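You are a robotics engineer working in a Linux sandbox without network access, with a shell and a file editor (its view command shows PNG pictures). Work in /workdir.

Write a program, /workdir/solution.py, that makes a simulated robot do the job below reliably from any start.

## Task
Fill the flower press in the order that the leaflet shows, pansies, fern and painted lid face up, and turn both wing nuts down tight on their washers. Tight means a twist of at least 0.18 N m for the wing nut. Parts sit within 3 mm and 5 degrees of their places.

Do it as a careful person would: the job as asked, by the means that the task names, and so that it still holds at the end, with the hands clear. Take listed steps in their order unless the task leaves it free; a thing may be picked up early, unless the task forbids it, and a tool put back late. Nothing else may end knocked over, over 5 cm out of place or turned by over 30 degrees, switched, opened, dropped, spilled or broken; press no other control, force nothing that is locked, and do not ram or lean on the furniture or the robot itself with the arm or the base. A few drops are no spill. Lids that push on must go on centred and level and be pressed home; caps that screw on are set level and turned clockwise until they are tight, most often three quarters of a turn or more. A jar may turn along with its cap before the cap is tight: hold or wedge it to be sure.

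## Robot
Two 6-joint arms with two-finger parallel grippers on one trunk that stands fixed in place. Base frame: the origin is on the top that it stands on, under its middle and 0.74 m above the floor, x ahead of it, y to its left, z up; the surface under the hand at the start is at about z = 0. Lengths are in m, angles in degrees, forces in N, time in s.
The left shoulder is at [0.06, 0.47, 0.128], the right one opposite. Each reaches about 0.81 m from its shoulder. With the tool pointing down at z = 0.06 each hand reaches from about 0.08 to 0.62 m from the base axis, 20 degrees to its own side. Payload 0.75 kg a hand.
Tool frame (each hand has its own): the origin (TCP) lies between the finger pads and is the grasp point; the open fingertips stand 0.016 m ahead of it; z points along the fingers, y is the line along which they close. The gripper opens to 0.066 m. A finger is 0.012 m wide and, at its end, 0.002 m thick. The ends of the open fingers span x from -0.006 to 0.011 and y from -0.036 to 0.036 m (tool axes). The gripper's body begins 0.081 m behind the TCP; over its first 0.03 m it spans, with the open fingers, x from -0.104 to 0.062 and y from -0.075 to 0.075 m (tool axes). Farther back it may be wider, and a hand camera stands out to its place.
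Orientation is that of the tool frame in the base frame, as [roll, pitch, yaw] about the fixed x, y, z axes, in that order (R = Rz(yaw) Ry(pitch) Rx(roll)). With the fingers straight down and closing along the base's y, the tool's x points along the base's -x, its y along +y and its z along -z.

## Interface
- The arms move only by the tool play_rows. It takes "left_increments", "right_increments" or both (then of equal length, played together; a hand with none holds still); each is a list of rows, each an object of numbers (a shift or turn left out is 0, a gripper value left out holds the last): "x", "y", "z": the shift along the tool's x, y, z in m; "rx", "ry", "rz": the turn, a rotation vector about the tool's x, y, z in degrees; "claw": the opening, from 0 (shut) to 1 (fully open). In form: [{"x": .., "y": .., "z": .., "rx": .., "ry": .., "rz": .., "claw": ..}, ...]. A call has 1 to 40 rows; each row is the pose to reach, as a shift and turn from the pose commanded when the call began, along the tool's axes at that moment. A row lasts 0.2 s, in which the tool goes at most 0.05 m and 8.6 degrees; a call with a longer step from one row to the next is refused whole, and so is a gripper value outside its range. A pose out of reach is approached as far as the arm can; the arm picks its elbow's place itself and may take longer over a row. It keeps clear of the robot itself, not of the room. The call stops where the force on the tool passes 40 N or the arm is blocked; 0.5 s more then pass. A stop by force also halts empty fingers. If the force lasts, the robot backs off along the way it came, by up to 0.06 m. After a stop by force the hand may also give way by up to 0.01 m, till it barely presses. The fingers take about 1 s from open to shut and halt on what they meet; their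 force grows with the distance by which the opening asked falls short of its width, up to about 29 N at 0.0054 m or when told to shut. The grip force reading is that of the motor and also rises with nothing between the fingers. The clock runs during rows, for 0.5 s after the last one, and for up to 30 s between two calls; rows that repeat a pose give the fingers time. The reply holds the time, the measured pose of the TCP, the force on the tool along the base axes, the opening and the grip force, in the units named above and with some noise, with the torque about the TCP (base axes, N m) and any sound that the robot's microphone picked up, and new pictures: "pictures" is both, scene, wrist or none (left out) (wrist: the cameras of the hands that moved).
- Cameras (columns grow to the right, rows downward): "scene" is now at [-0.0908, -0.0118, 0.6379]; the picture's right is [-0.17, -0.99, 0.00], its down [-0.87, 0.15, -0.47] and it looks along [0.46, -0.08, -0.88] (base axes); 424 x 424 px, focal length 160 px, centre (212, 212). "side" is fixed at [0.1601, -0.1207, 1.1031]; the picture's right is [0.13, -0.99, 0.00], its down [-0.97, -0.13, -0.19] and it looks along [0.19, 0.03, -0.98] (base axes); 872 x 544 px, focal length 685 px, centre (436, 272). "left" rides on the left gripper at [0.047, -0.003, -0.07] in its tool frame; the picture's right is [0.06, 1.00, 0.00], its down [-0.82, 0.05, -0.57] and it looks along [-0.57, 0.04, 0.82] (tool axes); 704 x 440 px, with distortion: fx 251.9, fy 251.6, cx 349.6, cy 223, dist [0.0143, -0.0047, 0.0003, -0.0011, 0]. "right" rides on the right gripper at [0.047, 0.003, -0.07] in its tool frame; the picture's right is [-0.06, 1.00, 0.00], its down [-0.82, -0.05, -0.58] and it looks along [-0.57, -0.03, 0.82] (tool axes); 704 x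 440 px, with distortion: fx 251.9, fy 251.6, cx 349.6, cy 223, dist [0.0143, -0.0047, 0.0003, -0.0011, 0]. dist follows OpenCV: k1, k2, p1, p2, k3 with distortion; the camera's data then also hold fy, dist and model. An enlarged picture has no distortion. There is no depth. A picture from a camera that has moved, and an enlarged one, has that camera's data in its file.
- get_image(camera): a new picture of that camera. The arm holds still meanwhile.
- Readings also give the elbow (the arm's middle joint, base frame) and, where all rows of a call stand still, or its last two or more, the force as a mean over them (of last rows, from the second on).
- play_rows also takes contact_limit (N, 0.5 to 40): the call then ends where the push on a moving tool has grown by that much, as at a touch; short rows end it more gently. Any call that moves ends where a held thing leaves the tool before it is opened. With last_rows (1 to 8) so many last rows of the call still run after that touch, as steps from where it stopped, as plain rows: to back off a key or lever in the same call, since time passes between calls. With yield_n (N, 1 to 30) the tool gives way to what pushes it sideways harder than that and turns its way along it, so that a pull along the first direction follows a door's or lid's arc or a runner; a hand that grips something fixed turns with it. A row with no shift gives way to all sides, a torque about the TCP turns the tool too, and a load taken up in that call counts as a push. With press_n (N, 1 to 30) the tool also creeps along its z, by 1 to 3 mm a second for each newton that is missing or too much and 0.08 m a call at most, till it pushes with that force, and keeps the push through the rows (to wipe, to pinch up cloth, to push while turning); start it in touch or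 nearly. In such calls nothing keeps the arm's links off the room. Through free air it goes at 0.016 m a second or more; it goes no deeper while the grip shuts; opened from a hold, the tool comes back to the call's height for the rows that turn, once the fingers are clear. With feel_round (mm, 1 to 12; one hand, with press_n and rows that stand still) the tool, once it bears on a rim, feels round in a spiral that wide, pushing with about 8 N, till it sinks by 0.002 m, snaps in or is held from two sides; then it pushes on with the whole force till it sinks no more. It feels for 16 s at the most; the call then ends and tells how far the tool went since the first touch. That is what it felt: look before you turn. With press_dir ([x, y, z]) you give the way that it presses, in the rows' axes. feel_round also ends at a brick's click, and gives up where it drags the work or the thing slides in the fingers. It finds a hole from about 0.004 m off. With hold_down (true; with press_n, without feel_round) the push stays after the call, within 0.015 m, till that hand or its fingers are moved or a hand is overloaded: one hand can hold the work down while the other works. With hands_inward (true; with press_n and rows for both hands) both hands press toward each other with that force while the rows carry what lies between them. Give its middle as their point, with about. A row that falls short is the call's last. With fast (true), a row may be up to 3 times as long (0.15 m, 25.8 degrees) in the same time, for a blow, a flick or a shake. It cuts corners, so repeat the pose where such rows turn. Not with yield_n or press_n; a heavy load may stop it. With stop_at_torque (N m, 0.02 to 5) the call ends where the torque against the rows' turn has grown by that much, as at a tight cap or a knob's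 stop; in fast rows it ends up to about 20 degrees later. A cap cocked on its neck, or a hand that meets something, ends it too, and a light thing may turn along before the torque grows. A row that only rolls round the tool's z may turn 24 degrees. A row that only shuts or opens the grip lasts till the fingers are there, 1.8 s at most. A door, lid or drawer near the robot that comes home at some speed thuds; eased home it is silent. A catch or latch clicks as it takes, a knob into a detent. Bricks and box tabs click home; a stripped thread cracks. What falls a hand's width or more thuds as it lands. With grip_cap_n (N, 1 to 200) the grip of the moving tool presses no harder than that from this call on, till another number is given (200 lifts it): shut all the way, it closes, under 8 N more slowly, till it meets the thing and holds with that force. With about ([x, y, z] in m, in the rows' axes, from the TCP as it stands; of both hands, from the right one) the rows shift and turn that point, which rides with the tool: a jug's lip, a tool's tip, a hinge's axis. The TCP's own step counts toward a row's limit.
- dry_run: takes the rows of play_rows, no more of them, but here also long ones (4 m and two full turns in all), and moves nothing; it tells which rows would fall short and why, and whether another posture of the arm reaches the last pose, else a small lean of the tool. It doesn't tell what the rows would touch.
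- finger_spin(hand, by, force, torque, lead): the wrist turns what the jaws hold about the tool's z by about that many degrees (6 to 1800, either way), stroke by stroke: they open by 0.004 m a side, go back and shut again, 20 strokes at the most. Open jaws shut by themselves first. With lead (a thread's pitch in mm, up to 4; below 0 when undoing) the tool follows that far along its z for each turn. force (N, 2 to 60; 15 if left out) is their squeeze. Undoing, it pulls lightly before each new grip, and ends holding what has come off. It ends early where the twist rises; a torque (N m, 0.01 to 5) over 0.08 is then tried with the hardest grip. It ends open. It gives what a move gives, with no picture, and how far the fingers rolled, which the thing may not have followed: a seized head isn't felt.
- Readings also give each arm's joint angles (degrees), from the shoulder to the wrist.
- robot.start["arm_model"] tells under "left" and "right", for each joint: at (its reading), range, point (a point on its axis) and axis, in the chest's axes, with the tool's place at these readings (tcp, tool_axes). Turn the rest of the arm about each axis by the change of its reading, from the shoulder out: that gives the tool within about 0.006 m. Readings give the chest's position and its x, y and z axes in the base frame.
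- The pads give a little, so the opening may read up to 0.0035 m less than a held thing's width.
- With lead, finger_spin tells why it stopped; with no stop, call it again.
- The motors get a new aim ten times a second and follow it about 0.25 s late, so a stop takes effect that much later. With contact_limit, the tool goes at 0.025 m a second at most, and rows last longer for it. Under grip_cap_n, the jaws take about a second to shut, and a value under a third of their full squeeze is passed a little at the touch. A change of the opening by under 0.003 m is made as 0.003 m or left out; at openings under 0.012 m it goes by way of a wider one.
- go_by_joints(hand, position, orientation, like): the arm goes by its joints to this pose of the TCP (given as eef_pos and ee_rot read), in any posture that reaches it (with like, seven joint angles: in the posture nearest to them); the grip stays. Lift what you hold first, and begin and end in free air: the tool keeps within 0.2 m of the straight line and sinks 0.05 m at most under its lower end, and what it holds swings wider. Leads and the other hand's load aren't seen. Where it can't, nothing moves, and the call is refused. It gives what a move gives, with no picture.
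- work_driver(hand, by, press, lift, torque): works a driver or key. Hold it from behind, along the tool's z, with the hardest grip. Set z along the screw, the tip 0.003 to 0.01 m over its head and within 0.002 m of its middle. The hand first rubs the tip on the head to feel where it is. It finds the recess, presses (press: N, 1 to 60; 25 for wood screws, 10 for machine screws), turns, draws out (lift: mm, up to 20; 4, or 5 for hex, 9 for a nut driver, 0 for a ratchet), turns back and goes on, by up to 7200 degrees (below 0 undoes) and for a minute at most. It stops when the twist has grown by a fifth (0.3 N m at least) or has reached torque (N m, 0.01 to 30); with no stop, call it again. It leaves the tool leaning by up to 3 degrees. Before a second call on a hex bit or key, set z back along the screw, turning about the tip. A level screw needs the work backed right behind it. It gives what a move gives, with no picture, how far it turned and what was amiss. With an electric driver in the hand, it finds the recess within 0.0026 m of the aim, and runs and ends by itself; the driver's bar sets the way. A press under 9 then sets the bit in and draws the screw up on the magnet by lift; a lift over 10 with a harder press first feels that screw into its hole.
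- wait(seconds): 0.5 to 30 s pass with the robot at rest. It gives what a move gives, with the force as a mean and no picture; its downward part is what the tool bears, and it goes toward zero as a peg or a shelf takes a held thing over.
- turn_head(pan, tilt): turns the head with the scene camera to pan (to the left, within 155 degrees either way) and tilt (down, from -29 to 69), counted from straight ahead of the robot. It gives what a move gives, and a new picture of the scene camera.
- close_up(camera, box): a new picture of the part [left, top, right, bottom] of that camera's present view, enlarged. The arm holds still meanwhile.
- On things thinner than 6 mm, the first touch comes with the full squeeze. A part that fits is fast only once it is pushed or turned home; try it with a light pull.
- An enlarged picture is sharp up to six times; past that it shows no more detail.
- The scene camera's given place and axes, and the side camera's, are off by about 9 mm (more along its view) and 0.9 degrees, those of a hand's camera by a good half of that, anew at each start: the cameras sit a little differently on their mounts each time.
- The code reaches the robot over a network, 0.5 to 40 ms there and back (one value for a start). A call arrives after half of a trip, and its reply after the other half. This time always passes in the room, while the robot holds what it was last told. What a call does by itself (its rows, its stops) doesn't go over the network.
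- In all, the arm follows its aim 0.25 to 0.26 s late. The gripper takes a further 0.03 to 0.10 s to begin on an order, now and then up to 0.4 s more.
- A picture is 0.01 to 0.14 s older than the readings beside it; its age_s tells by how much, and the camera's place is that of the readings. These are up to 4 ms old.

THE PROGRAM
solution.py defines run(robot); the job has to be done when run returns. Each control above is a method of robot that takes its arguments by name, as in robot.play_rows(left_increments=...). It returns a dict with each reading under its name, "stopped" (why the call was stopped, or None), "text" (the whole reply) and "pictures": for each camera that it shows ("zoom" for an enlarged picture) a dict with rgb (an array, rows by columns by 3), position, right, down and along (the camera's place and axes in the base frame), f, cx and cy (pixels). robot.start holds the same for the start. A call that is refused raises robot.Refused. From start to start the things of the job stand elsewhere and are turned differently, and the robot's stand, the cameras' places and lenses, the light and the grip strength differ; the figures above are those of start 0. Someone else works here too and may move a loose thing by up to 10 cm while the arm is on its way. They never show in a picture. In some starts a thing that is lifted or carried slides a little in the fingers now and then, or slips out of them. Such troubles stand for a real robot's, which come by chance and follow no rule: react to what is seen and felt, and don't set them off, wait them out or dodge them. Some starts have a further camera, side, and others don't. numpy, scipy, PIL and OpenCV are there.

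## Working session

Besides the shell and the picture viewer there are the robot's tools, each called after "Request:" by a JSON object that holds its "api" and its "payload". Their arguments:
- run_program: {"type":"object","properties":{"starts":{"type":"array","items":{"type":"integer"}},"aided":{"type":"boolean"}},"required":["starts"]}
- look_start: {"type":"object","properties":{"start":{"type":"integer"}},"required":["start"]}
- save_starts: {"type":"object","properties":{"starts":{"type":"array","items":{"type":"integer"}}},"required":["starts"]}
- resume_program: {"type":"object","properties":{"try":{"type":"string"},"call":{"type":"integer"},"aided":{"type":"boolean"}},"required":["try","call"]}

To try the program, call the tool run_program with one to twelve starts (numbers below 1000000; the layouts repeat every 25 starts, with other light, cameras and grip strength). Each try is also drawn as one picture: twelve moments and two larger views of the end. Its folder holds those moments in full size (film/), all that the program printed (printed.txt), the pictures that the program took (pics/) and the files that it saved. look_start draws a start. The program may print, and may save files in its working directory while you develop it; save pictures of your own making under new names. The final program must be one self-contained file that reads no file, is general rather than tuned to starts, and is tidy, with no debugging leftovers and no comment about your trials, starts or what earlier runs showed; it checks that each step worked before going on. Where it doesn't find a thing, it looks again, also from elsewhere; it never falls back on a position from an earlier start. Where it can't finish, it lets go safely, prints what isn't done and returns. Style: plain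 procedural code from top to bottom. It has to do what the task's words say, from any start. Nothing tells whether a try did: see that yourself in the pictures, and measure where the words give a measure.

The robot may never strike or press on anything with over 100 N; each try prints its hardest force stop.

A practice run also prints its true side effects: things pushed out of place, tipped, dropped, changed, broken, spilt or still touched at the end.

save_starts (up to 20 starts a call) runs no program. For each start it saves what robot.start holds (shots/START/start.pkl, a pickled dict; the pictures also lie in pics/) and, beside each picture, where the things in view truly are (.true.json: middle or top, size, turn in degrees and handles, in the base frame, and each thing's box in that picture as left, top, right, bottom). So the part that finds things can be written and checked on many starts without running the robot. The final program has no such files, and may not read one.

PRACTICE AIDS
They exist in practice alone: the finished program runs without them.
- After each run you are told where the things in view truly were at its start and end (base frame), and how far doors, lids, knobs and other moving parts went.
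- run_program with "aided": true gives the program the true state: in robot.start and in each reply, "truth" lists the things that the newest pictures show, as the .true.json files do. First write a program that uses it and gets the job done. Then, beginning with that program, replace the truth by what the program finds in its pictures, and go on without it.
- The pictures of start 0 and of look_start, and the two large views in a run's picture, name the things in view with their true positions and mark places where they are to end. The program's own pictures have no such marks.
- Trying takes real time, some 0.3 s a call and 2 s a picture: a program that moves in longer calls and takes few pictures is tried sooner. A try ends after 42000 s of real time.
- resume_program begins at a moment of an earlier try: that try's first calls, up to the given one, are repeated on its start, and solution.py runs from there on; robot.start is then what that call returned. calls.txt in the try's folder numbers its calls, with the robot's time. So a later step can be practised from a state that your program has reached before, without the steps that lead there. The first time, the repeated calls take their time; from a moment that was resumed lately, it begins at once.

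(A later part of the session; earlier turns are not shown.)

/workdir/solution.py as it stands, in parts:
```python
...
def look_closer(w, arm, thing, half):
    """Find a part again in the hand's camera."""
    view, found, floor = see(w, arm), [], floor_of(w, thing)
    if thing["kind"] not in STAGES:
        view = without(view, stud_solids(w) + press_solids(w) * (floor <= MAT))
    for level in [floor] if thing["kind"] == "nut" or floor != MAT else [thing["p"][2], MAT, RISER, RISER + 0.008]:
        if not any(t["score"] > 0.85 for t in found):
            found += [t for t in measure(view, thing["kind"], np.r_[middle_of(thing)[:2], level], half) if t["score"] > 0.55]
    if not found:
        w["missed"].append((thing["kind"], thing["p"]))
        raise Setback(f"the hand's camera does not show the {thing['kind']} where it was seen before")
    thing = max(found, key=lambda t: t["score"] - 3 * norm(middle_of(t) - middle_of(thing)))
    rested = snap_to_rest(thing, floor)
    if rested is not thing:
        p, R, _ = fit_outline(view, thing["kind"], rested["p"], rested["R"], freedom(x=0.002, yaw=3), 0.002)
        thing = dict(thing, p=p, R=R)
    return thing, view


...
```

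Request:
{"api": "run_program", "payload": {"starts": [230,231,232,233,234,235,236,237,238,239], "aided": true}}

```text
start 230: the program ran to its end; ended at 1852 s after 1057 calls; force stops 0; side effects: none; picture: runs/056_start230/film.png
truly, at the start (base frame, m): flower press base middle [0.469, -0.065, 0.05], turned -28.0 degrees; corrugated card middle [0.389, 0.061, 0.023], turned 179.0 degrees; pansy blotter middle [0.383, -0.335, 0.023], turned 179.0 degrees; felt pad middle [0.384, -0.251, 0.023], turned 179.0 degrees; corrugated card middle [0.391, 0.229, 0.023], turned 179.0 degrees; fern blotter middle [0.39, 0.145, 0.023], turned 179.0 degrees; felt pad middle [0.393, 0.313, 0.023], turned 179.0 degrees; corrugated card middle [0.38, -0.503, 0.023], turned 179.0 degrees; painted press lid middle [0.382, -0.419, 0.027], turned 179.0 degrees; thick washer middle [0.298, 0.001, 0.023], turned 89.0 degrees; thick washer middle [0.295, -0.189, 0.023], turned 89.0 degrees; wing nut middle [0.216, -0.03, 0.02], turned 40.0 degrees; wing nut middle [0.199, -0.181, 0.02], turned -83.0 degrees; flower press project board middle [0.366, -0.095, 0.011], turned -91.0 degrees; red cloth weight middle [0.663, 0.238, 0.05], turned 90.0 degrees; folded baby t-shirt middle [0.696, 0.238, 0.03], turned 91.0 degrees
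truly, at the end (base frame, m): flower press base middle [0.226, 0.005, 0.05], turned -93.0 degrees; corrugated card middle [0.227, 0.006, 0.032], turned 87.0 degrees; pansy blotter middle [0.227, 0.006, 0.036], turned -93.0 degrees; felt pad middle [0.227, 0.006, 0.04], turned -93.0 degrees; corrugated card middle [0.227, 0.007, 0.044], turned 87.0 degrees; fern blotter middle [0.225, 0.006, 0.048], turned -92.0 degrees; felt pad middle [0.225, 0.005, 0.052], turned 88.0 degrees; corrugated card middle [0.225, 0.005, 0.056], turned -92.0 degrees; painted press lid middle [0.226, 0.005, 0.064], turned -92.0 degrees; thick washer middle [0.23, 0.085, 0.071], turned -3.0 degrees; thick washer middle [0.223, -0.075, 0.071], turned -174.0 degrees; wing nut middle [0.23, 0.085, 0.083], turned 116.0 degrees; wing nut middle [0.223, -0.074, 0.083], turned -30.0 degrees; dress form middle [0.65, 0.62, 0.424], turned to -0.0 degrees (shut 0.0, open 360.0)
truly, parts that move: dress form turns from 0 (shut) to 360 (open) degrees: -0 at the start, -0 to -0 on the way, -0 at the end
calls 1058 cpu 155 setbacks 6

start 231: the program ran to its end; ended at 1877 s after 1070 calls; force stops 0; side effects: none; picture: runs/056_start231/film.png
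truly, at the start (base frame, m): flower press base middle [0.467, -0.102, 0.05], turned 118.0 degrees; corrugated card middle [0.374, 0.042, 0.023], turned -179.0 degrees; pansy blotter middle [0.377, -0.354, 0.023], turned -179.0 degrees; felt pad middle [0.377, -0.27, 0.023], turned -179.0 degrees; corrugated card middle [0.372, 0.21, 0.023], turned -179.0 degrees; fern blotter middle [0.373, 0.126, 0.023], turned -179.0 degrees; felt pad middle [0.371, 0.294, 0.023], turned -179.0 degrees; corrugated card middle [0.379, -0.522, 0.023], turned -179.0 degrees; painted press lid middle [0.378, -0.438, 0.027], turned -179.0 degrees; thick washer middle [0.284, -0.02, 0.023], turned 91.0 degrees; thick washer middle [0.286, -0.21, 0.023], turned 91.0 degrees; wing nut middle [0.215, -0.039, 0.02], turned 12.0 degrees; wing nut middle [0.189, -0.221, 0.02], turned 170.0 degrees; flower press project board middle [0.355, -0.115, 0.011], turned -89.0 degrees; red cloth weight middle [0.663, 0.238, 0.05], turned 90.0 degrees; flower press leaflet middle [0.713, -0.096, 0.133], turned -82.0 degrees
truly, at the end (base frame, m): flower press base middle [0.208, 0.002, 0.05], turned 88.0 degrees; corrugated card middle [0.208, 0.003, 0.032], turned 88.0 degrees; pansy blotter middle [0.207, 0.002, 0.036], turned -92.0 degrees; felt pad middle [0.209, 0.002, 0.04], turned -92.0 degrees; corrugated card middle [0.209, 0.003, 0.044], turned 87.0 degrees; fern blotter middle [0.207, 0.002, 0.048], turned -92.0 degrees; felt pad middle [0.207, 0.003, 0.052], turned 88.0 degrees; corrugated card middle [0.207, 0.002, 0.056], turned -92.0 degrees; painted press lid middle [0.207, 0.001, 0.064], turned -92.0 degrees; thick washer middle [0.211, 0.081, 0.071], turned -91.0 degrees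; thick washer middle [0.204, -0.078, 0.071], turned -94.0 degrees; wing nut middle [0.211, 0.082, 0.083], turned 117.0 degrees; wing nut middle [0.204, -0.078, 0.083], turned -61.0 degrees; dress form middle [0.65, 0.62, 0.424], turned to -0.0 degrees (shut 0.0, open 360.0)
truly, parts that move: dress form turns from 0 (shut) to 360 (open) degrees: -0 at the start, -0 to -0 on the way, -0 at the end
calls 1071 cpu 137 setbacks 11

start 232: the program ran to its end; ended at 1613 s after 913 calls; force stops 0; side effects: none; picture: runs/056_start232/film.png
truly, at the start (base frame, m): flower press base middle [0.439, -0.106, 0.05], turned 139.0 degrees; corrugated card middle [0.397, 0.015, 0.023], turned 180.0 degrees; pansy blotter middle [0.396, -0.381, 0.023], turned 180.0 degrees; felt pad middle [0.396, -0.297, 0.023], turned 180.0 degrees; corrugated card middle [0.397, 0.183, 0.023], turned 180.0 degrees; fern blotter middle [0.397, 0.099, 0.023], turned 180.0 degrees; felt pad middle [0.398, 0.267, 0.023], turned 180.0 degrees; corrugated card middle [0.395, -0.549, 0.023], turned 180.0 degrees; painted press lid middle [0.396, -0.465, 0.027], turned 180.0 degrees; thick washer middle [0.307, -0.046, 0.023], turned 90.0 degrees; thick washer middle [0.306, -0.236, 0.023], turned 90.0 degrees; wing nut middle [0.218, -0.146, 0.02], turned -76.0 degrees; wing nut middle [0.244, 0.002, 0.02], turned 86.0 degrees; flower press project board middle [0.377, -0.141, 0.011], turned -90.0 degrees; flower press leaflet middle [0.692, -0.096, 0.133], turned -92.0 degrees; red cloth weight middle [0.663, 0.238, 0.05], turned 90.0 degrees
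truly, at the end (base frame, m): flower press base middle [0.229, 0.0, 0.05], turned 88.0 degrees; corrugated card middle [0.229, -0.001, 0.032], turned 88.0 degrees; pansy blotter middle [0.229, -0.001, 0.036], turned -92.0 degrees; felt pad middle [0.229, -0.001, 0.04], turned -92.0 degrees; corrugated card middle [0.229, 0.0, 0.044], turned 88.0 degrees; fern blotter middle [0.229, -0.001, 0.048], turned -92.0 degrees; felt pad middle [0.23, 0.001, 0.052], turned 88.0 degrees; corrugated card middle [0.23, 0.0, 0.056], turned -92.0 degrees; painted press lid middle [0.229, -0.001, 0.064], turned -92.0 degrees; thick washer middle [0.231, 0.08, 0.071], turned -94.0 degrees; thick washer middle [0.227, -0.08, 0.071], turned 173.0 degrees; wing nut middle [0.227, -0.08, 0.083], turned -33.0 degrees; wing nut middle [0.232, 0.08, 0.083], turned -49.0 degrees; dress form middle [0.65, 0.62, 0.424], turned to -0.0 degrees (shut 0.0, open 360.0)
truly, parts that move: dress form turns from 0 (shut) to 360 (open) degrees: -0 at the start, -0 to -0 on the way, -0 at the end
calls 914 cpu 110 setbacks 2

start 233: the program ran to its end; ended at 1459 s after 845 calls; force stops 0; side effects: none; picture: runs/056_start233/film.png
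truly, at the start (base frame, m): flower press base middle [0.469, -0.052, 0.05], turned -172.0 degrees; corrugated card middle [0.38, 0.141, 0.023], turned -180.0 degrees; pansy blotter middle [0.384, -0.255, 0.023], turned -180.0 degrees; felt pad middle [0.383, -0.171, 0.023], turned -180.0 degrees; corrugated card middle [0.379, 0.309, 0.023], turned -180.0 degrees; fern blotter middle [0.38, 0.225, 0.023], turned -180.0 degrees; felt pad middle [0.378, 0.393, 0.023], turned -180.0 degrees; corrugated card middle [0.385, -0.423, 0.023], turned -180.0 degrees; painted press lid middle [0.385, -0.339, 0.027], turned -180.0 degrees; thick washer middle [0.291, 0.079, 0.023], turned 90.0 degrees; thick washer middle [0.293, -0.111, 0.023], turned 90.0 degrees; wing nut middle [0.256, -0.034, 0.02], turned 167.0 degrees; wing nut middle [0.222, -0.259, 0.02], turned -5.0 degrees; flower press project board middle [0.362, -0.016, 0.011], turned -90.0 degrees; red cloth weight middle [0.663, 0.338, 0.05], turned 90.0 degrees; flower press leaflet middle [0.725, 0.007, 0.133], turned -86.0 degrees
truly, at the end (base frame, m): flower press base middle [0.216, -0.052, 0.05], turned 91.0 degrees; corrugated card middle [0.217, -0.052, 0.032], turned 90.0 degrees; pansy blotter middle [0.216, -0.052, 0.036], turned -89.0 degrees; felt pad middle [0.216, -0.052, 0.04], turned -89.0 degrees; corrugated card middle [0.216, -0.052, 0.044], turned -90.0 degrees; fern blotter middle [0.216, -0.051, 0.048], turned -90.0 degrees; felt pad middle [0.216, -0.052, 0.051], turned 90.0 degrees; corrugated card middle [0.217, -0.053, 0.055], turned -90.0 degrees; painted press lid middle [0.217, -0.053, 0.063], turned -89.0 degrees; thick washer middle [0.216, 0.027, 0.071], turned -134.0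 degrees; thick washer middle [0.217, -0.132, 0.071], turned 92.0 degrees; wing nut middle [0.159, 0.098, 0.01], turned -111.0 degrees; wing nut middle [0.234, -0.213, 0.023], turned 78.0 degrees
Not done: put on the left wing nut.
calls 846 cpu 182 setbacks 20

start 234: the program ran to its end; ended at 1956 s after 1107 calls; force stops 0; side effects: none; picture: runs/056_start234/film.png
truly, at the start (base frame, m): flower press base middle [0.378, -0.039, 0.05], turned -161.0 degrees; corrugated card middle [0.39, 0.117, 0.023], turned -179.0 degrees; pansy blotter middle [0.395, -0.279, 0.023], turned -179.0 degrees; felt pad middle [0.394, -0.195, 0.023], turned -179.0 degrees; corrugated card middle [0.388, 0.285, 0.023], turned -179.0 degrees; fern blotter middle [0.389, 0.201, 0.023], turned -179.0 degrees; felt pad middle [0.387, 0.369, 0.023], turned -179.0 degrees; corrugated card middle [0.398, -0.447, 0.023], turned -179.0 degrees; painted press lid middle [0.396, -0.363, 0.027], turned -179.0 degrees; thick washer middle [0.301, 0.055, 0.023], turned 91.0 degrees; thick washer middle [0.304, -0.135, 0.023], turned 91.0 degrees; wing nut middle [0.224, -0.111, 0.02], turned 38.0 degrees; wing nut middle [0.259, -0.371, 0.02], turned -57.0 degrees; flower press project board middle [0.372, -0.039, 0.011], turned -89.0 degrees; flower press leaflet middle [0.716, 0.0, 0.133], turned -97.0 degrees; yellow baby t-shirt middle [0.709, -0.363, 0.036], its own corners (two of the hem, then the upper outer ends) [[0.686, -0.325, 0.005], [0.765, -0.326, 0.006], [0.704, -0.453, 0.005], [0.634, -0.332, 0.006]], the middle of its top edge [0.656, -0.379, 0.01], 23% lying open
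truly, at the end (base frame, m): flower press base middle [0.227, -0.004, 0.05], turned -91.0 degrees; corrugated card middle [0.227, -0.004, 0.032], turned 89.0 degrees; pansy blotter middle [0.227, -0.004, 0.036], turned -92.0 degrees; felt pad middle [0.226, -0.004, 0.04], turned -91.0 degrees; corrugated card middle [0.228, -0.004, 0.044], turned 89.0 degrees; fern blotter middle [0.228, -0.004, 0.048], turned -91.0 degrees; felt pad middle [0.227, -0.003, 0.052], turned 89.0 degrees; corrugated card middle [0.226, -0.005, 0.056], turned -91.0 degrees; painted press lid middle [0.228, -0.005, 0.064], turned -91.0 degrees; thick washer middle [0.229, 0.076, 0.071], turned -80.0 degrees; thick washer middle [0.226, -0.084, 0.071], turned 179.0 degrees; wing nut middle [0.225, -0.084, 0.083], turned -53.0 degrees; wing nut middle [0.229, 0.076, 0.083], turned -89.0 degrees
calls 1108 cpu 171 setbacks 7

start 235: the program ran to its end; ended at 1254 s after 747 calls; force stops 0; side effects: none; picture: runs/056_start235/film.png
truly, at the start (base frame, m): flower press base middle [0.451, -0.06, 0.05], turned -18.0 degrees; corrugated card middle [0.386, 0.045, 0.023], turned -180.0 degrees; pansy blotter middle [0.39, -0.351, 0.023], turned -180.0 degrees; felt pad middle [0.389, -0.267, 0.023], turned -180.0 degrees; corrugated card middle [0.385, 0.213, 0.023], turned -180.0 degrees; fern blotter middle [0.386, 0.129, 0.023], turned -180.0 degrees; felt pad middle [0.385, 0.297, 0.023], turned -180.0 degrees; corrugated card middle [0.391, -0.519, 0.023], turned -180.0 degrees; painted press lid middle [0.39, -0.435, 0.027], turned -180.0 degrees; thick washer middle [0.297, -0.017, 0.023], turned 90.0 degrees; thick washer middle [0.298, -0.207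, 0.023], turned 90.0 degrees; wing nut middle [0.236, -0.198, 0.02], turned 26.0 degrees; wing nut middle [0.249, 0.017, 0.02], turned -61.0 degrees; flower press project board middle [0.368, -0.111, 0.011], turned -90.0 degrees; red cloth weight middle [0.663, 0.238, 0.05], turned 90.0 degrees; folded baby t-shirt middle [0.696, 0.238, 0.03], turned 91.0 degrees
truly, at the end (base frame, m): flower press base middle [0.221, -0.016, 0.05], turned -90.0 degrees; corrugated card middle [0.222, -0.015, 0.032], turned 90.0 degrees; pansy blotter middle [0.222, -0.017, 0.036], turned -90.0 degrees; felt pad middle [0.222, -0.017, 0.04], turned -90.0 degrees; corrugated card middle [0.222, -0.015, 0.044], turned 90.0 degrees; fern blotter middle [0.222, -0.016, 0.048], turned -90.0 degrees; felt pad middle [0.222, -0.016, 0.051], turned 90.0 degrees; corrugated card middle [0.222, -0.017, 0.055], turned -90.0 degrees; painted press lid middle [0.222, -0.016, 0.063], turned -90.0 degrees; thick washer middle [0.22, 0.065, 0.071], turned 132.0 degrees; thick washer middle [0.221, -0.097, 0.071], turned -180.0 degrees; wing nut middle [0.24, -0.26, 0.023], turned 158.0 degrees; wing nut middle [0.137, 0.03, 0.006], turned -70.0 degrees; flower press project board middle [0.368, -0.111, 0.011], turned -90.0 degrees
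truly, parts that move: dress form turns from 0 (shut) to 360 (open) degrees: -0 at the start, -0 to -0 on the way, -0 at the end
Not done: put on the left wing nut.
calls 733 cpu 112 setbacks 20

start 236: the program ran to its end; ended at 1772 s after 995 calls; force stops 0; side effects: none; picture: runs/056_start236/film.png
truly, at the start (base frame, m): flower press base middle [0.479, -0.112, 0.05], turned 170.0 degrees; corrugated card middle [0.393, 0.02, 0.023], turned -179.0 degrees; pansy blotter middle [0.398, -0.376, 0.023], turned -179.0 degrees; felt pad middle [0.397, -0.292, 0.023], turned -179.0 degrees; corrugated card middle [0.39, 0.188, 0.023], turned -179.0 degrees; fern blotter middle [0.391, 0.104, 0.023], turned -179.0 degrees; felt pad middle [0.389, 0.272, 0.023], turned -179.0 degrees; corrugated card middle [0.4, -0.544, 0.023], turned -179.0 degrees; painted press lid middle [0.399, -0.46, 0.027], turned -179.0 degrees; thick washer middle [0.303, -0.042, 0.023], turned 91.0 degrees; thick washer middle [0.306, -0.232, 0.023], turned 91.0 degrees; wing nut middle [0.225, -0.173, 0.02], turned 123.0 degrees; wing nut middle [0.219, -0.024, 0.02], turned 102.0 degrees; flower press project board middle [0.375, -0.136, 0.011], turned -89.0 degrees; red cloth weight middle [0.663, 0.238, 0.05], turned 90.0 degrees; flower press leaflet middle [0.709, -0.102, 0.133], turned -92.0 degrees
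truly, at the end (base frame, m): flower press base middle [0.225, 0.001, 0.05], turned 90.0 degrees; corrugated card middle [0.225, 0.0, 0.032], turned 90.0 degrees; pansy blotter middle [0.224, 0.0, 0.036], turned -90.0 degrees; felt pad middle [0.224, 0.0, 0.04], turned -90.0 degrees; corrugated card middle [0.225, 0.001, 0.044], turned 90.0 degrees; fern blotter middle [0.224, 0.002, 0.048], turned -91.0 degrees; felt pad middle [0.224, 0.002, 0.052], turned 89.0 degrees; corrugated card middle [0.224, 0.0, 0.056], turned -90.0 degrees; painted press lid middle [0.225, 0.0, 0.064], turned -90.0 degrees; thick washer middle [0.225, 0.08, 0.071], turned -90.0 degrees; thick washer middle [0.224, -0.079, 0.071], turned 113.0 degrees; wing nut middle [0.224, -0.079, 0.083], turned -65.0 degrees; wing nut middle [0.225, 0.081, 0.083], turned -55.0 degrees; dress form middle [0.65, 0.62, 0.424], turned to -0.0 degrees (shut 0.0, open 360.0)
truly, parts that move: dress form turns from 0 (shut) to 360 (open) degrees: -0 at the start, -0 to -0 on the way, -0 at the end
calls 996 cpu 137 setbacks 7

start 237: the program ran to its end; ended at 1939 s after 1085 calls; force stops 0; side effects: none; picture: runs/056_start237/film.png
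truly, at the start (base frame, m): flower press base middle [0.452, -0.107, 0.05], turned 161.0 degrees; corrugated card middle [0.387, 0.052, 0.023], turned -180.0 degrees; pansy blotter middle [0.389, -0.344, 0.023], turned -180.0 degrees; felt pad middle [0.388, -0.26, 0.023], turned -180.0 degrees; corrugated card middle [0.387, 0.22, 0.023], turned -180.0 degrees; fern blotter middle [0.387, 0.136, 0.023], turned -180.0 degrees; felt pad middle [0.387, 0.304, 0.023], turned -180.0 degrees; corrugated card middle [0.389, -0.512, 0.023], turned -180.0 degrees; painted press lid middle [0.389, -0.428, 0.027], turned -180.0 degrees; thick washer middle [0.298, -0.009, 0.023], turned 90.0 degrees; thick washer middle [0.298, -0.199, 0.023], turned 90.0 degrees; wing nut middle [0.215, -0.29, 0.02], turned 85.0 degrees; wing nut middle [0.241, -0.01, 0.02], turned -85.0 degrees; flower press project board middle [0.368, -0.104, 0.011], turned -90.0 degrees; flower press leaflet middle [0.716, -0.11, 0.133], turned -88.0 degrees; red cloth weight middle [0.663, 0.238, 0.05], turned 90.0 degrees
truly, at the end (base frame, m): flower press base middle [0.217, -0.016, 0.05], turned 84.0 degrees; corrugated card middle [0.216, -0.016, 0.032], turned -96.0 degrees; pansy blotter middle [0.216, -0.016, 0.036], turned -96.0 degrees; felt pad middle [0.216, -0.016, 0.04], turned -96.0 degrees; corrugated card middle [0.216, -0.017, 0.044], turned 84.0 degrees; fern blotter middle [0.216, -0.016, 0.048], turned -96.0 degrees; felt pad middle [0.216, -0.015, 0.052], turned 84.0 degrees; corrugated card middle [0.217, -0.015, 0.056], turned -97.0 degrees; painted press lid middle [0.216, -0.015, 0.064], turned -96.0 degrees; thick washer middle [0.225, 0.063, 0.071], turned 38.0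 degrees; thick washer middle [0.207, -0.096, 0.071], turned 174.0 degrees; wing nut middle [0.208, -0.096, 0.083], turned -42.0 degrees; wing nut middle [0.225, 0.063, 0.083], turned -124.0 degrees; dress form middle [0.65, 0.62, 0.424], turned to -0.0 degrees (shut 0.0, open 360.0)
truly, parts that move: dress form turns from 0 (shut) to 360 (open) degrees: -0 at the start, -0 to -0 on the way, -0 at the end
calls 1086 cpu 164 setbacks 5

start 238: the program ran to its end; ended at 1807 s after 1049 calls; force stops 0; side effects: none; picture: runs/056_start238/film.png
truly, at the start (base frame, m): flower press base middle [0.413, -0.117, 0.05], turned -73.0 degrees; corrugated card middle [0.348, 0.046, 0.023], turned -177.0 degrees; pansy blotter middle [0.369, -0.35, 0.023], turned -177.0 degrees; felt pad middle [0.365, -0.266, 0.023], turned -177.0 degrees; corrugated card middle [0.339, 0.213, 0.023], turned -177.0 degrees; fern blotter middle [0.344, 0.129, 0.023], turned -177.0 degrees; felt pad middle [0.335, 0.297, 0.023], turned -177.0 degrees; corrugated card middle [0.378, -0.518, 0.023], turned -177.0 degrees; painted press lid middle [0.374, -0.434, 0.027], turned -177.0 degrees; thick washer middle [0.261, -0.02, 0.023], turned 93.0 degrees; thick washer middle [0.272, -0.21, 0.023], turned 93.0 degrees; wing nut middle [0.211, -0.183, 0.02], turned 24.0 degrees; wing nut middle [0.194, -0.243, 0.02], turned -39.0 degrees; flower press project board middle [0.336, -0.111, 0.011], turned -87.0 degrees; flower press leaflet middle [0.714, -0.092, 0.133], turned -97.0 degrees; red cloth weight middle [0.663, 0.238, 0.05], turned 90.0 degrees
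truly, at the end (base frame, m): flower press base middle [0.184, -0.004, 0.05], turned -90.0 degrees; corrugated card middle [0.184, -0.004, 0.044], turned 90.0 degrees; pansy blotter middle [0.185, -0.004, 0.036], turned -90.0 degrees; felt pad middle [0.184, -0.003, 0.04], turned -90.0 degrees; corrugated card middle [0.185, -0.004, 0.032], turned -90.0 degrees; fern blotter middle [0.184, -0.004, 0.048], turned -90.0 degrees; felt pad middle [0.184, -0.003, 0.052], turned 90.0 degrees; corrugated card middle [0.184, -0.005, 0.056], turned -90.0 degrees; painted press lid middle [0.184, -0.005, 0.064], turned -90.0 degrees; thick washer middle [0.185, 0.076, 0.071], turned 0.0 degrees; thick washer middle [0.184, -0.084, 0.071], turned 136.0 degrees; wing nut middle [0.184, 0.076, 0.083], turned 144.0 degrees; wing nut middle [0.185, -0.084, 0.083], turned 51.0 degrees; dress form middle [0.65, 0.62, 0.424], turned to -0.0 degrees (shut 0.0, open 360.0)
truly, parts that move: dress form turns from 0 (shut) to 360 (open) degrees: -0 at the start, -0 to -0 on the way, -0 at the end
calls 1050 cpu 110 setbacks 4

start 239: the program ran to its end; ended at 2042 s after 1128 calls; force stops 0; side effects: none; picture: runs/056_start239/film.png
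truly, at the start (base frame, m): flower press base middle [0.407, -0.1, 0.05], turned 91.0 degrees; corrugated card middle [0.395, 0.056, 0.023], turned -179.0 degrees; pansy blotter middle [0.401, -0.34, 0.023], turned -179.0 degrees; felt pad middle [0.4, -0.256, 0.023], turned -179.0 degrees; corrugated card middle [0.392, 0.224, 0.023], turned -179.0 degrees; fern blotter middle [0.393, 0.14, 0.023], turned -179.0 degrees; felt pad middle [0.391, 0.308, 0.023], turned -179.0 degrees; corrugated card middle [0.404, -0.508, 0.023], turned -179.0 degrees; painted press lid middle [0.403, -0.424, 0.027], turned -179.0 degrees; thick washer middle [0.306, -0.007, 0.023], turned 91.0 degrees; thick washer middle [0.309, -0.197, 0.023], turned 91.0 degrees; wing nut middle [0.24, -0.238, 0.02], turned -81.0 degrees; wing nut middle [0.278, -0.3, 0.02], turned -121.0 degrees; flower press project board middle [0.377, -0.101, 0.011], turned -89.0 degrees; red cloth weight middle [0.663, 0.238, 0.05], turned 90.0 degrees; folded baby t-shirt middle [0.696, 0.238, 0.03], turned 91.0 degrees
truly, at the end (base frame, m): flower press base middle [0.235, -0.01, 0.05], turned 90.0 degrees; corrugated card middle [0.235, -0.009, 0.032], turned -90.0 degrees; pansy blotter middle [0.235, -0.011, 0.036], turned -89.0 degrees; felt pad middle [0.235, -0.011, 0.04], turned 91.0 degrees; corrugated card middle [0.235, -0.009, 0.044], turned 91.0 degrees; fern blotter middle [0.235, -0.009, 0.048], turned -89.0 degrees; felt pad middle [0.235, -0.01, 0.052], turned 91.0 degrees; corrugated card middle [0.236, -0.01, 0.056], turned -90.0 degrees; painted press lid middle [0.236, -0.01, 0.064], turned -90.0 degrees; thick washer middle [0.234, 0.07, 0.071], turned -84.0 degrees; thick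 washer middle [0.235, -0.09, 0.071], turned -89.0 degrees; wing nut middle [0.235, -0.09, 0.083], turned -64.0 degrees; wing nut middle [0.234, 0.07, 0.083], turned 119.0 degrees; dress form middle [0.65, 0.62, 0.424], turned to -0.0 degrees (shut 0.0, open 360.0)
truly, parts that move: dress form turns from 0 (shut) to 360 (open) degrees: -0 at the start, -0 to -0 on the way, -0 at the end
calls 1129 cpu 173 setbacks 8
```

```bash
cd /workdir; cp dev/final_054.py solution.py; for s in 230 231 232 233 234 235 236 237 238 239; do echo "== $s"; grep "DROPPED\|SETBACK" runs/056_start$s/dbg.txt | grep -v injected | sed 's/SETBACK //; s/the hand.s camera does not show/NOSHOW/; s/ where it was seen before//; s/  */ /g' | cut -c1-100 | awk '{k=$0; sub(/^\[[0-9]+\] /,"",k); if(k==p){n++} else {if(n)print "   x"n+1; n=0; print}; p=k} END{if(n)print "   x"n+1}'; done
```

```text
== 230
[22] the left hand's camera does not show the board's grid
[78] NOSHOW the nut
[350] the left arm was stopped: stopped in row 1 (left hand): the held thing left the tool; the comm
[363] the fern is not seen in its place on the press
[642] DROPPED nut [-136. 114.1 101.5] | [-136.2 113.7 79. ] y-90 t0
[654] the nut is not seen in its place on the press
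== 231
[272] the left arm was stopped: stopped in row 7 (left hand): the held thing left the tool; the comm
[284] the card is not seen in its place on the press
[503] DROPPED washer [-159.4 140.1 103.5] | [-159.8 139.7 71. ] y-1 t0
[515] the washer is not seen in its place on the press
[583] DROPPED washer [-133.9 96.2 102.2] | [-134.2 96.5 71. ] y-180 t0
[595] the washer is not seen in its place on the press
[669] DROPPED nut [-134.9 152. 99.5] | [-134.7 151.5 79. ] y-89 t0
[681] the nut is not seen in its place on the press
[844] NOSHOW the nut
[870] DROPPED nut [-132.2 117.2 110.2] | [-133. 116.4 80. ] y88 t0
[882] the nut is not seen in its place on the press
== 232
[459] DROPPED washer [-137.4 150. 106.1] | [-137.9 149.6 71. ] y-1 t0
[471] the washer is not seen in its place on the press
== 233
[449] DROPPED washer [-156.4 67.9 104.2] | [-156.2 67.6 71. ] y0 t0
[461] the washer is not seen in its place on the press
[531] DROPPED washer [-131.5 -46.1 104.4] | [-131.2 -47.7 71. ] y-180 t0
[543] the washer is not seen in its place on the press
[615] DROPPED nut [-161.3 98.5 100.1] | [-201.7 115. 10. ] y-112 t0
[627] the nut is not seen in its place on the press
[641] the left hand has no room to grip the nut
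   x3
[681] the nut lies too close to the press
[719] the left hand has no room to grip the nut
   x10
== 234
[62] the right arm was stopped: stopped in row 5 (right hand): the held thing left the tool; the com
[263] the left arm was stopped: stopped in row 7 (left hand): the held thing left the tool; the comm
[275] the card is not seen in its place on the press
[523] DROPPED washer [-139.3 38.3 103.8] | [-139.6 38.1 71. ] y0 t0
[535] the washer is not seen in its place on the press
[658] DROPPED nut [-149. 55.9 101.2] | [-149.4 56.2 79. ] y88 t0
[670] the nut is not seen in its place on the press
== 235
[463] DROPPED washer [-133.5 108.5 105.9] | [-133.9 109.2 71. ] y-0 t0
[475] the washer is not seen in its place on the press
[530] the washer sits askew between the fingers
[658] DROPPED nut [-156.6 170.7 99.5] | [-229.6 142.9 6. ] y-70 t118
[670] the nut is not seen in its place on the press
[702] the left hand does not get in line with the nut
[704] row 1 steps farther than a row can; nothing moved
   x14
== 236
[92] the right arm was stopped: stopped in row 6 (right hand): the held thing left the tool; the com
[215] the right arm was stopped: stopped in row 7 (right hand): the held thing left the tool; the co
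[227] the pansies is not seen in its place on the press
[523] DROPPED washer [-134.3 150.2 102.5] | [-133.6 151.1 71. ] y0 t0
[535] the washer is not seen in its place on the press
[607] DROPPED washer [-159.1 95.5 102.5] | [-158.3 96.5 71. ] y-179 t0
[619] the washer is not seen in its place on the press
== 237
[458] DROPPED washer [-145.6 125. 102. ] | [-146.5 123.5 71. ] y-0 t0
[470] the washer is not seen in its place on the press
[586] DROPPED nut [-141. 153.4 101.2] | [-58.5 120.2 19. ] y50 t118
[598] the nut is not seen in its place on the press
[623] the fingers shut to 12 mm, not on the nut
== 238
[547] DROPPED washer [-147.4 75.1 100.8] | [-147.7 75.4 71. ] y-179 t0
[559] the washer is not seen in its place on the press
[772] DROPPED nut [-144.9 104. 107.6] | [-145.2 104.3 80. ] y-89 t0
[784] the nut is not seen in its place on the press
== 239
[538] DROPPED washer [-155.6 161.8 106.2] | [-156.7 161.9 71. ] y4 t0
[550] the washer is not seen in its place on the press
[622] DROPPED washer [-155.8 67.2 104. ] | [-156.3 67.9 71. ] y-180 t0
[634] the washer is not seen in its place on the press
[707] DROPPED nut [-135.8 125.4 98.3] | [-136.3 125.6 79. ] y90 t0
[719] the nut is not seen in its place on the press
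[917] DROPPED nut [-137.1 30.1 108.9] | [-137.9 29.6 80. ] y91 t0
[929] the nut is not seen in its place on the press
```

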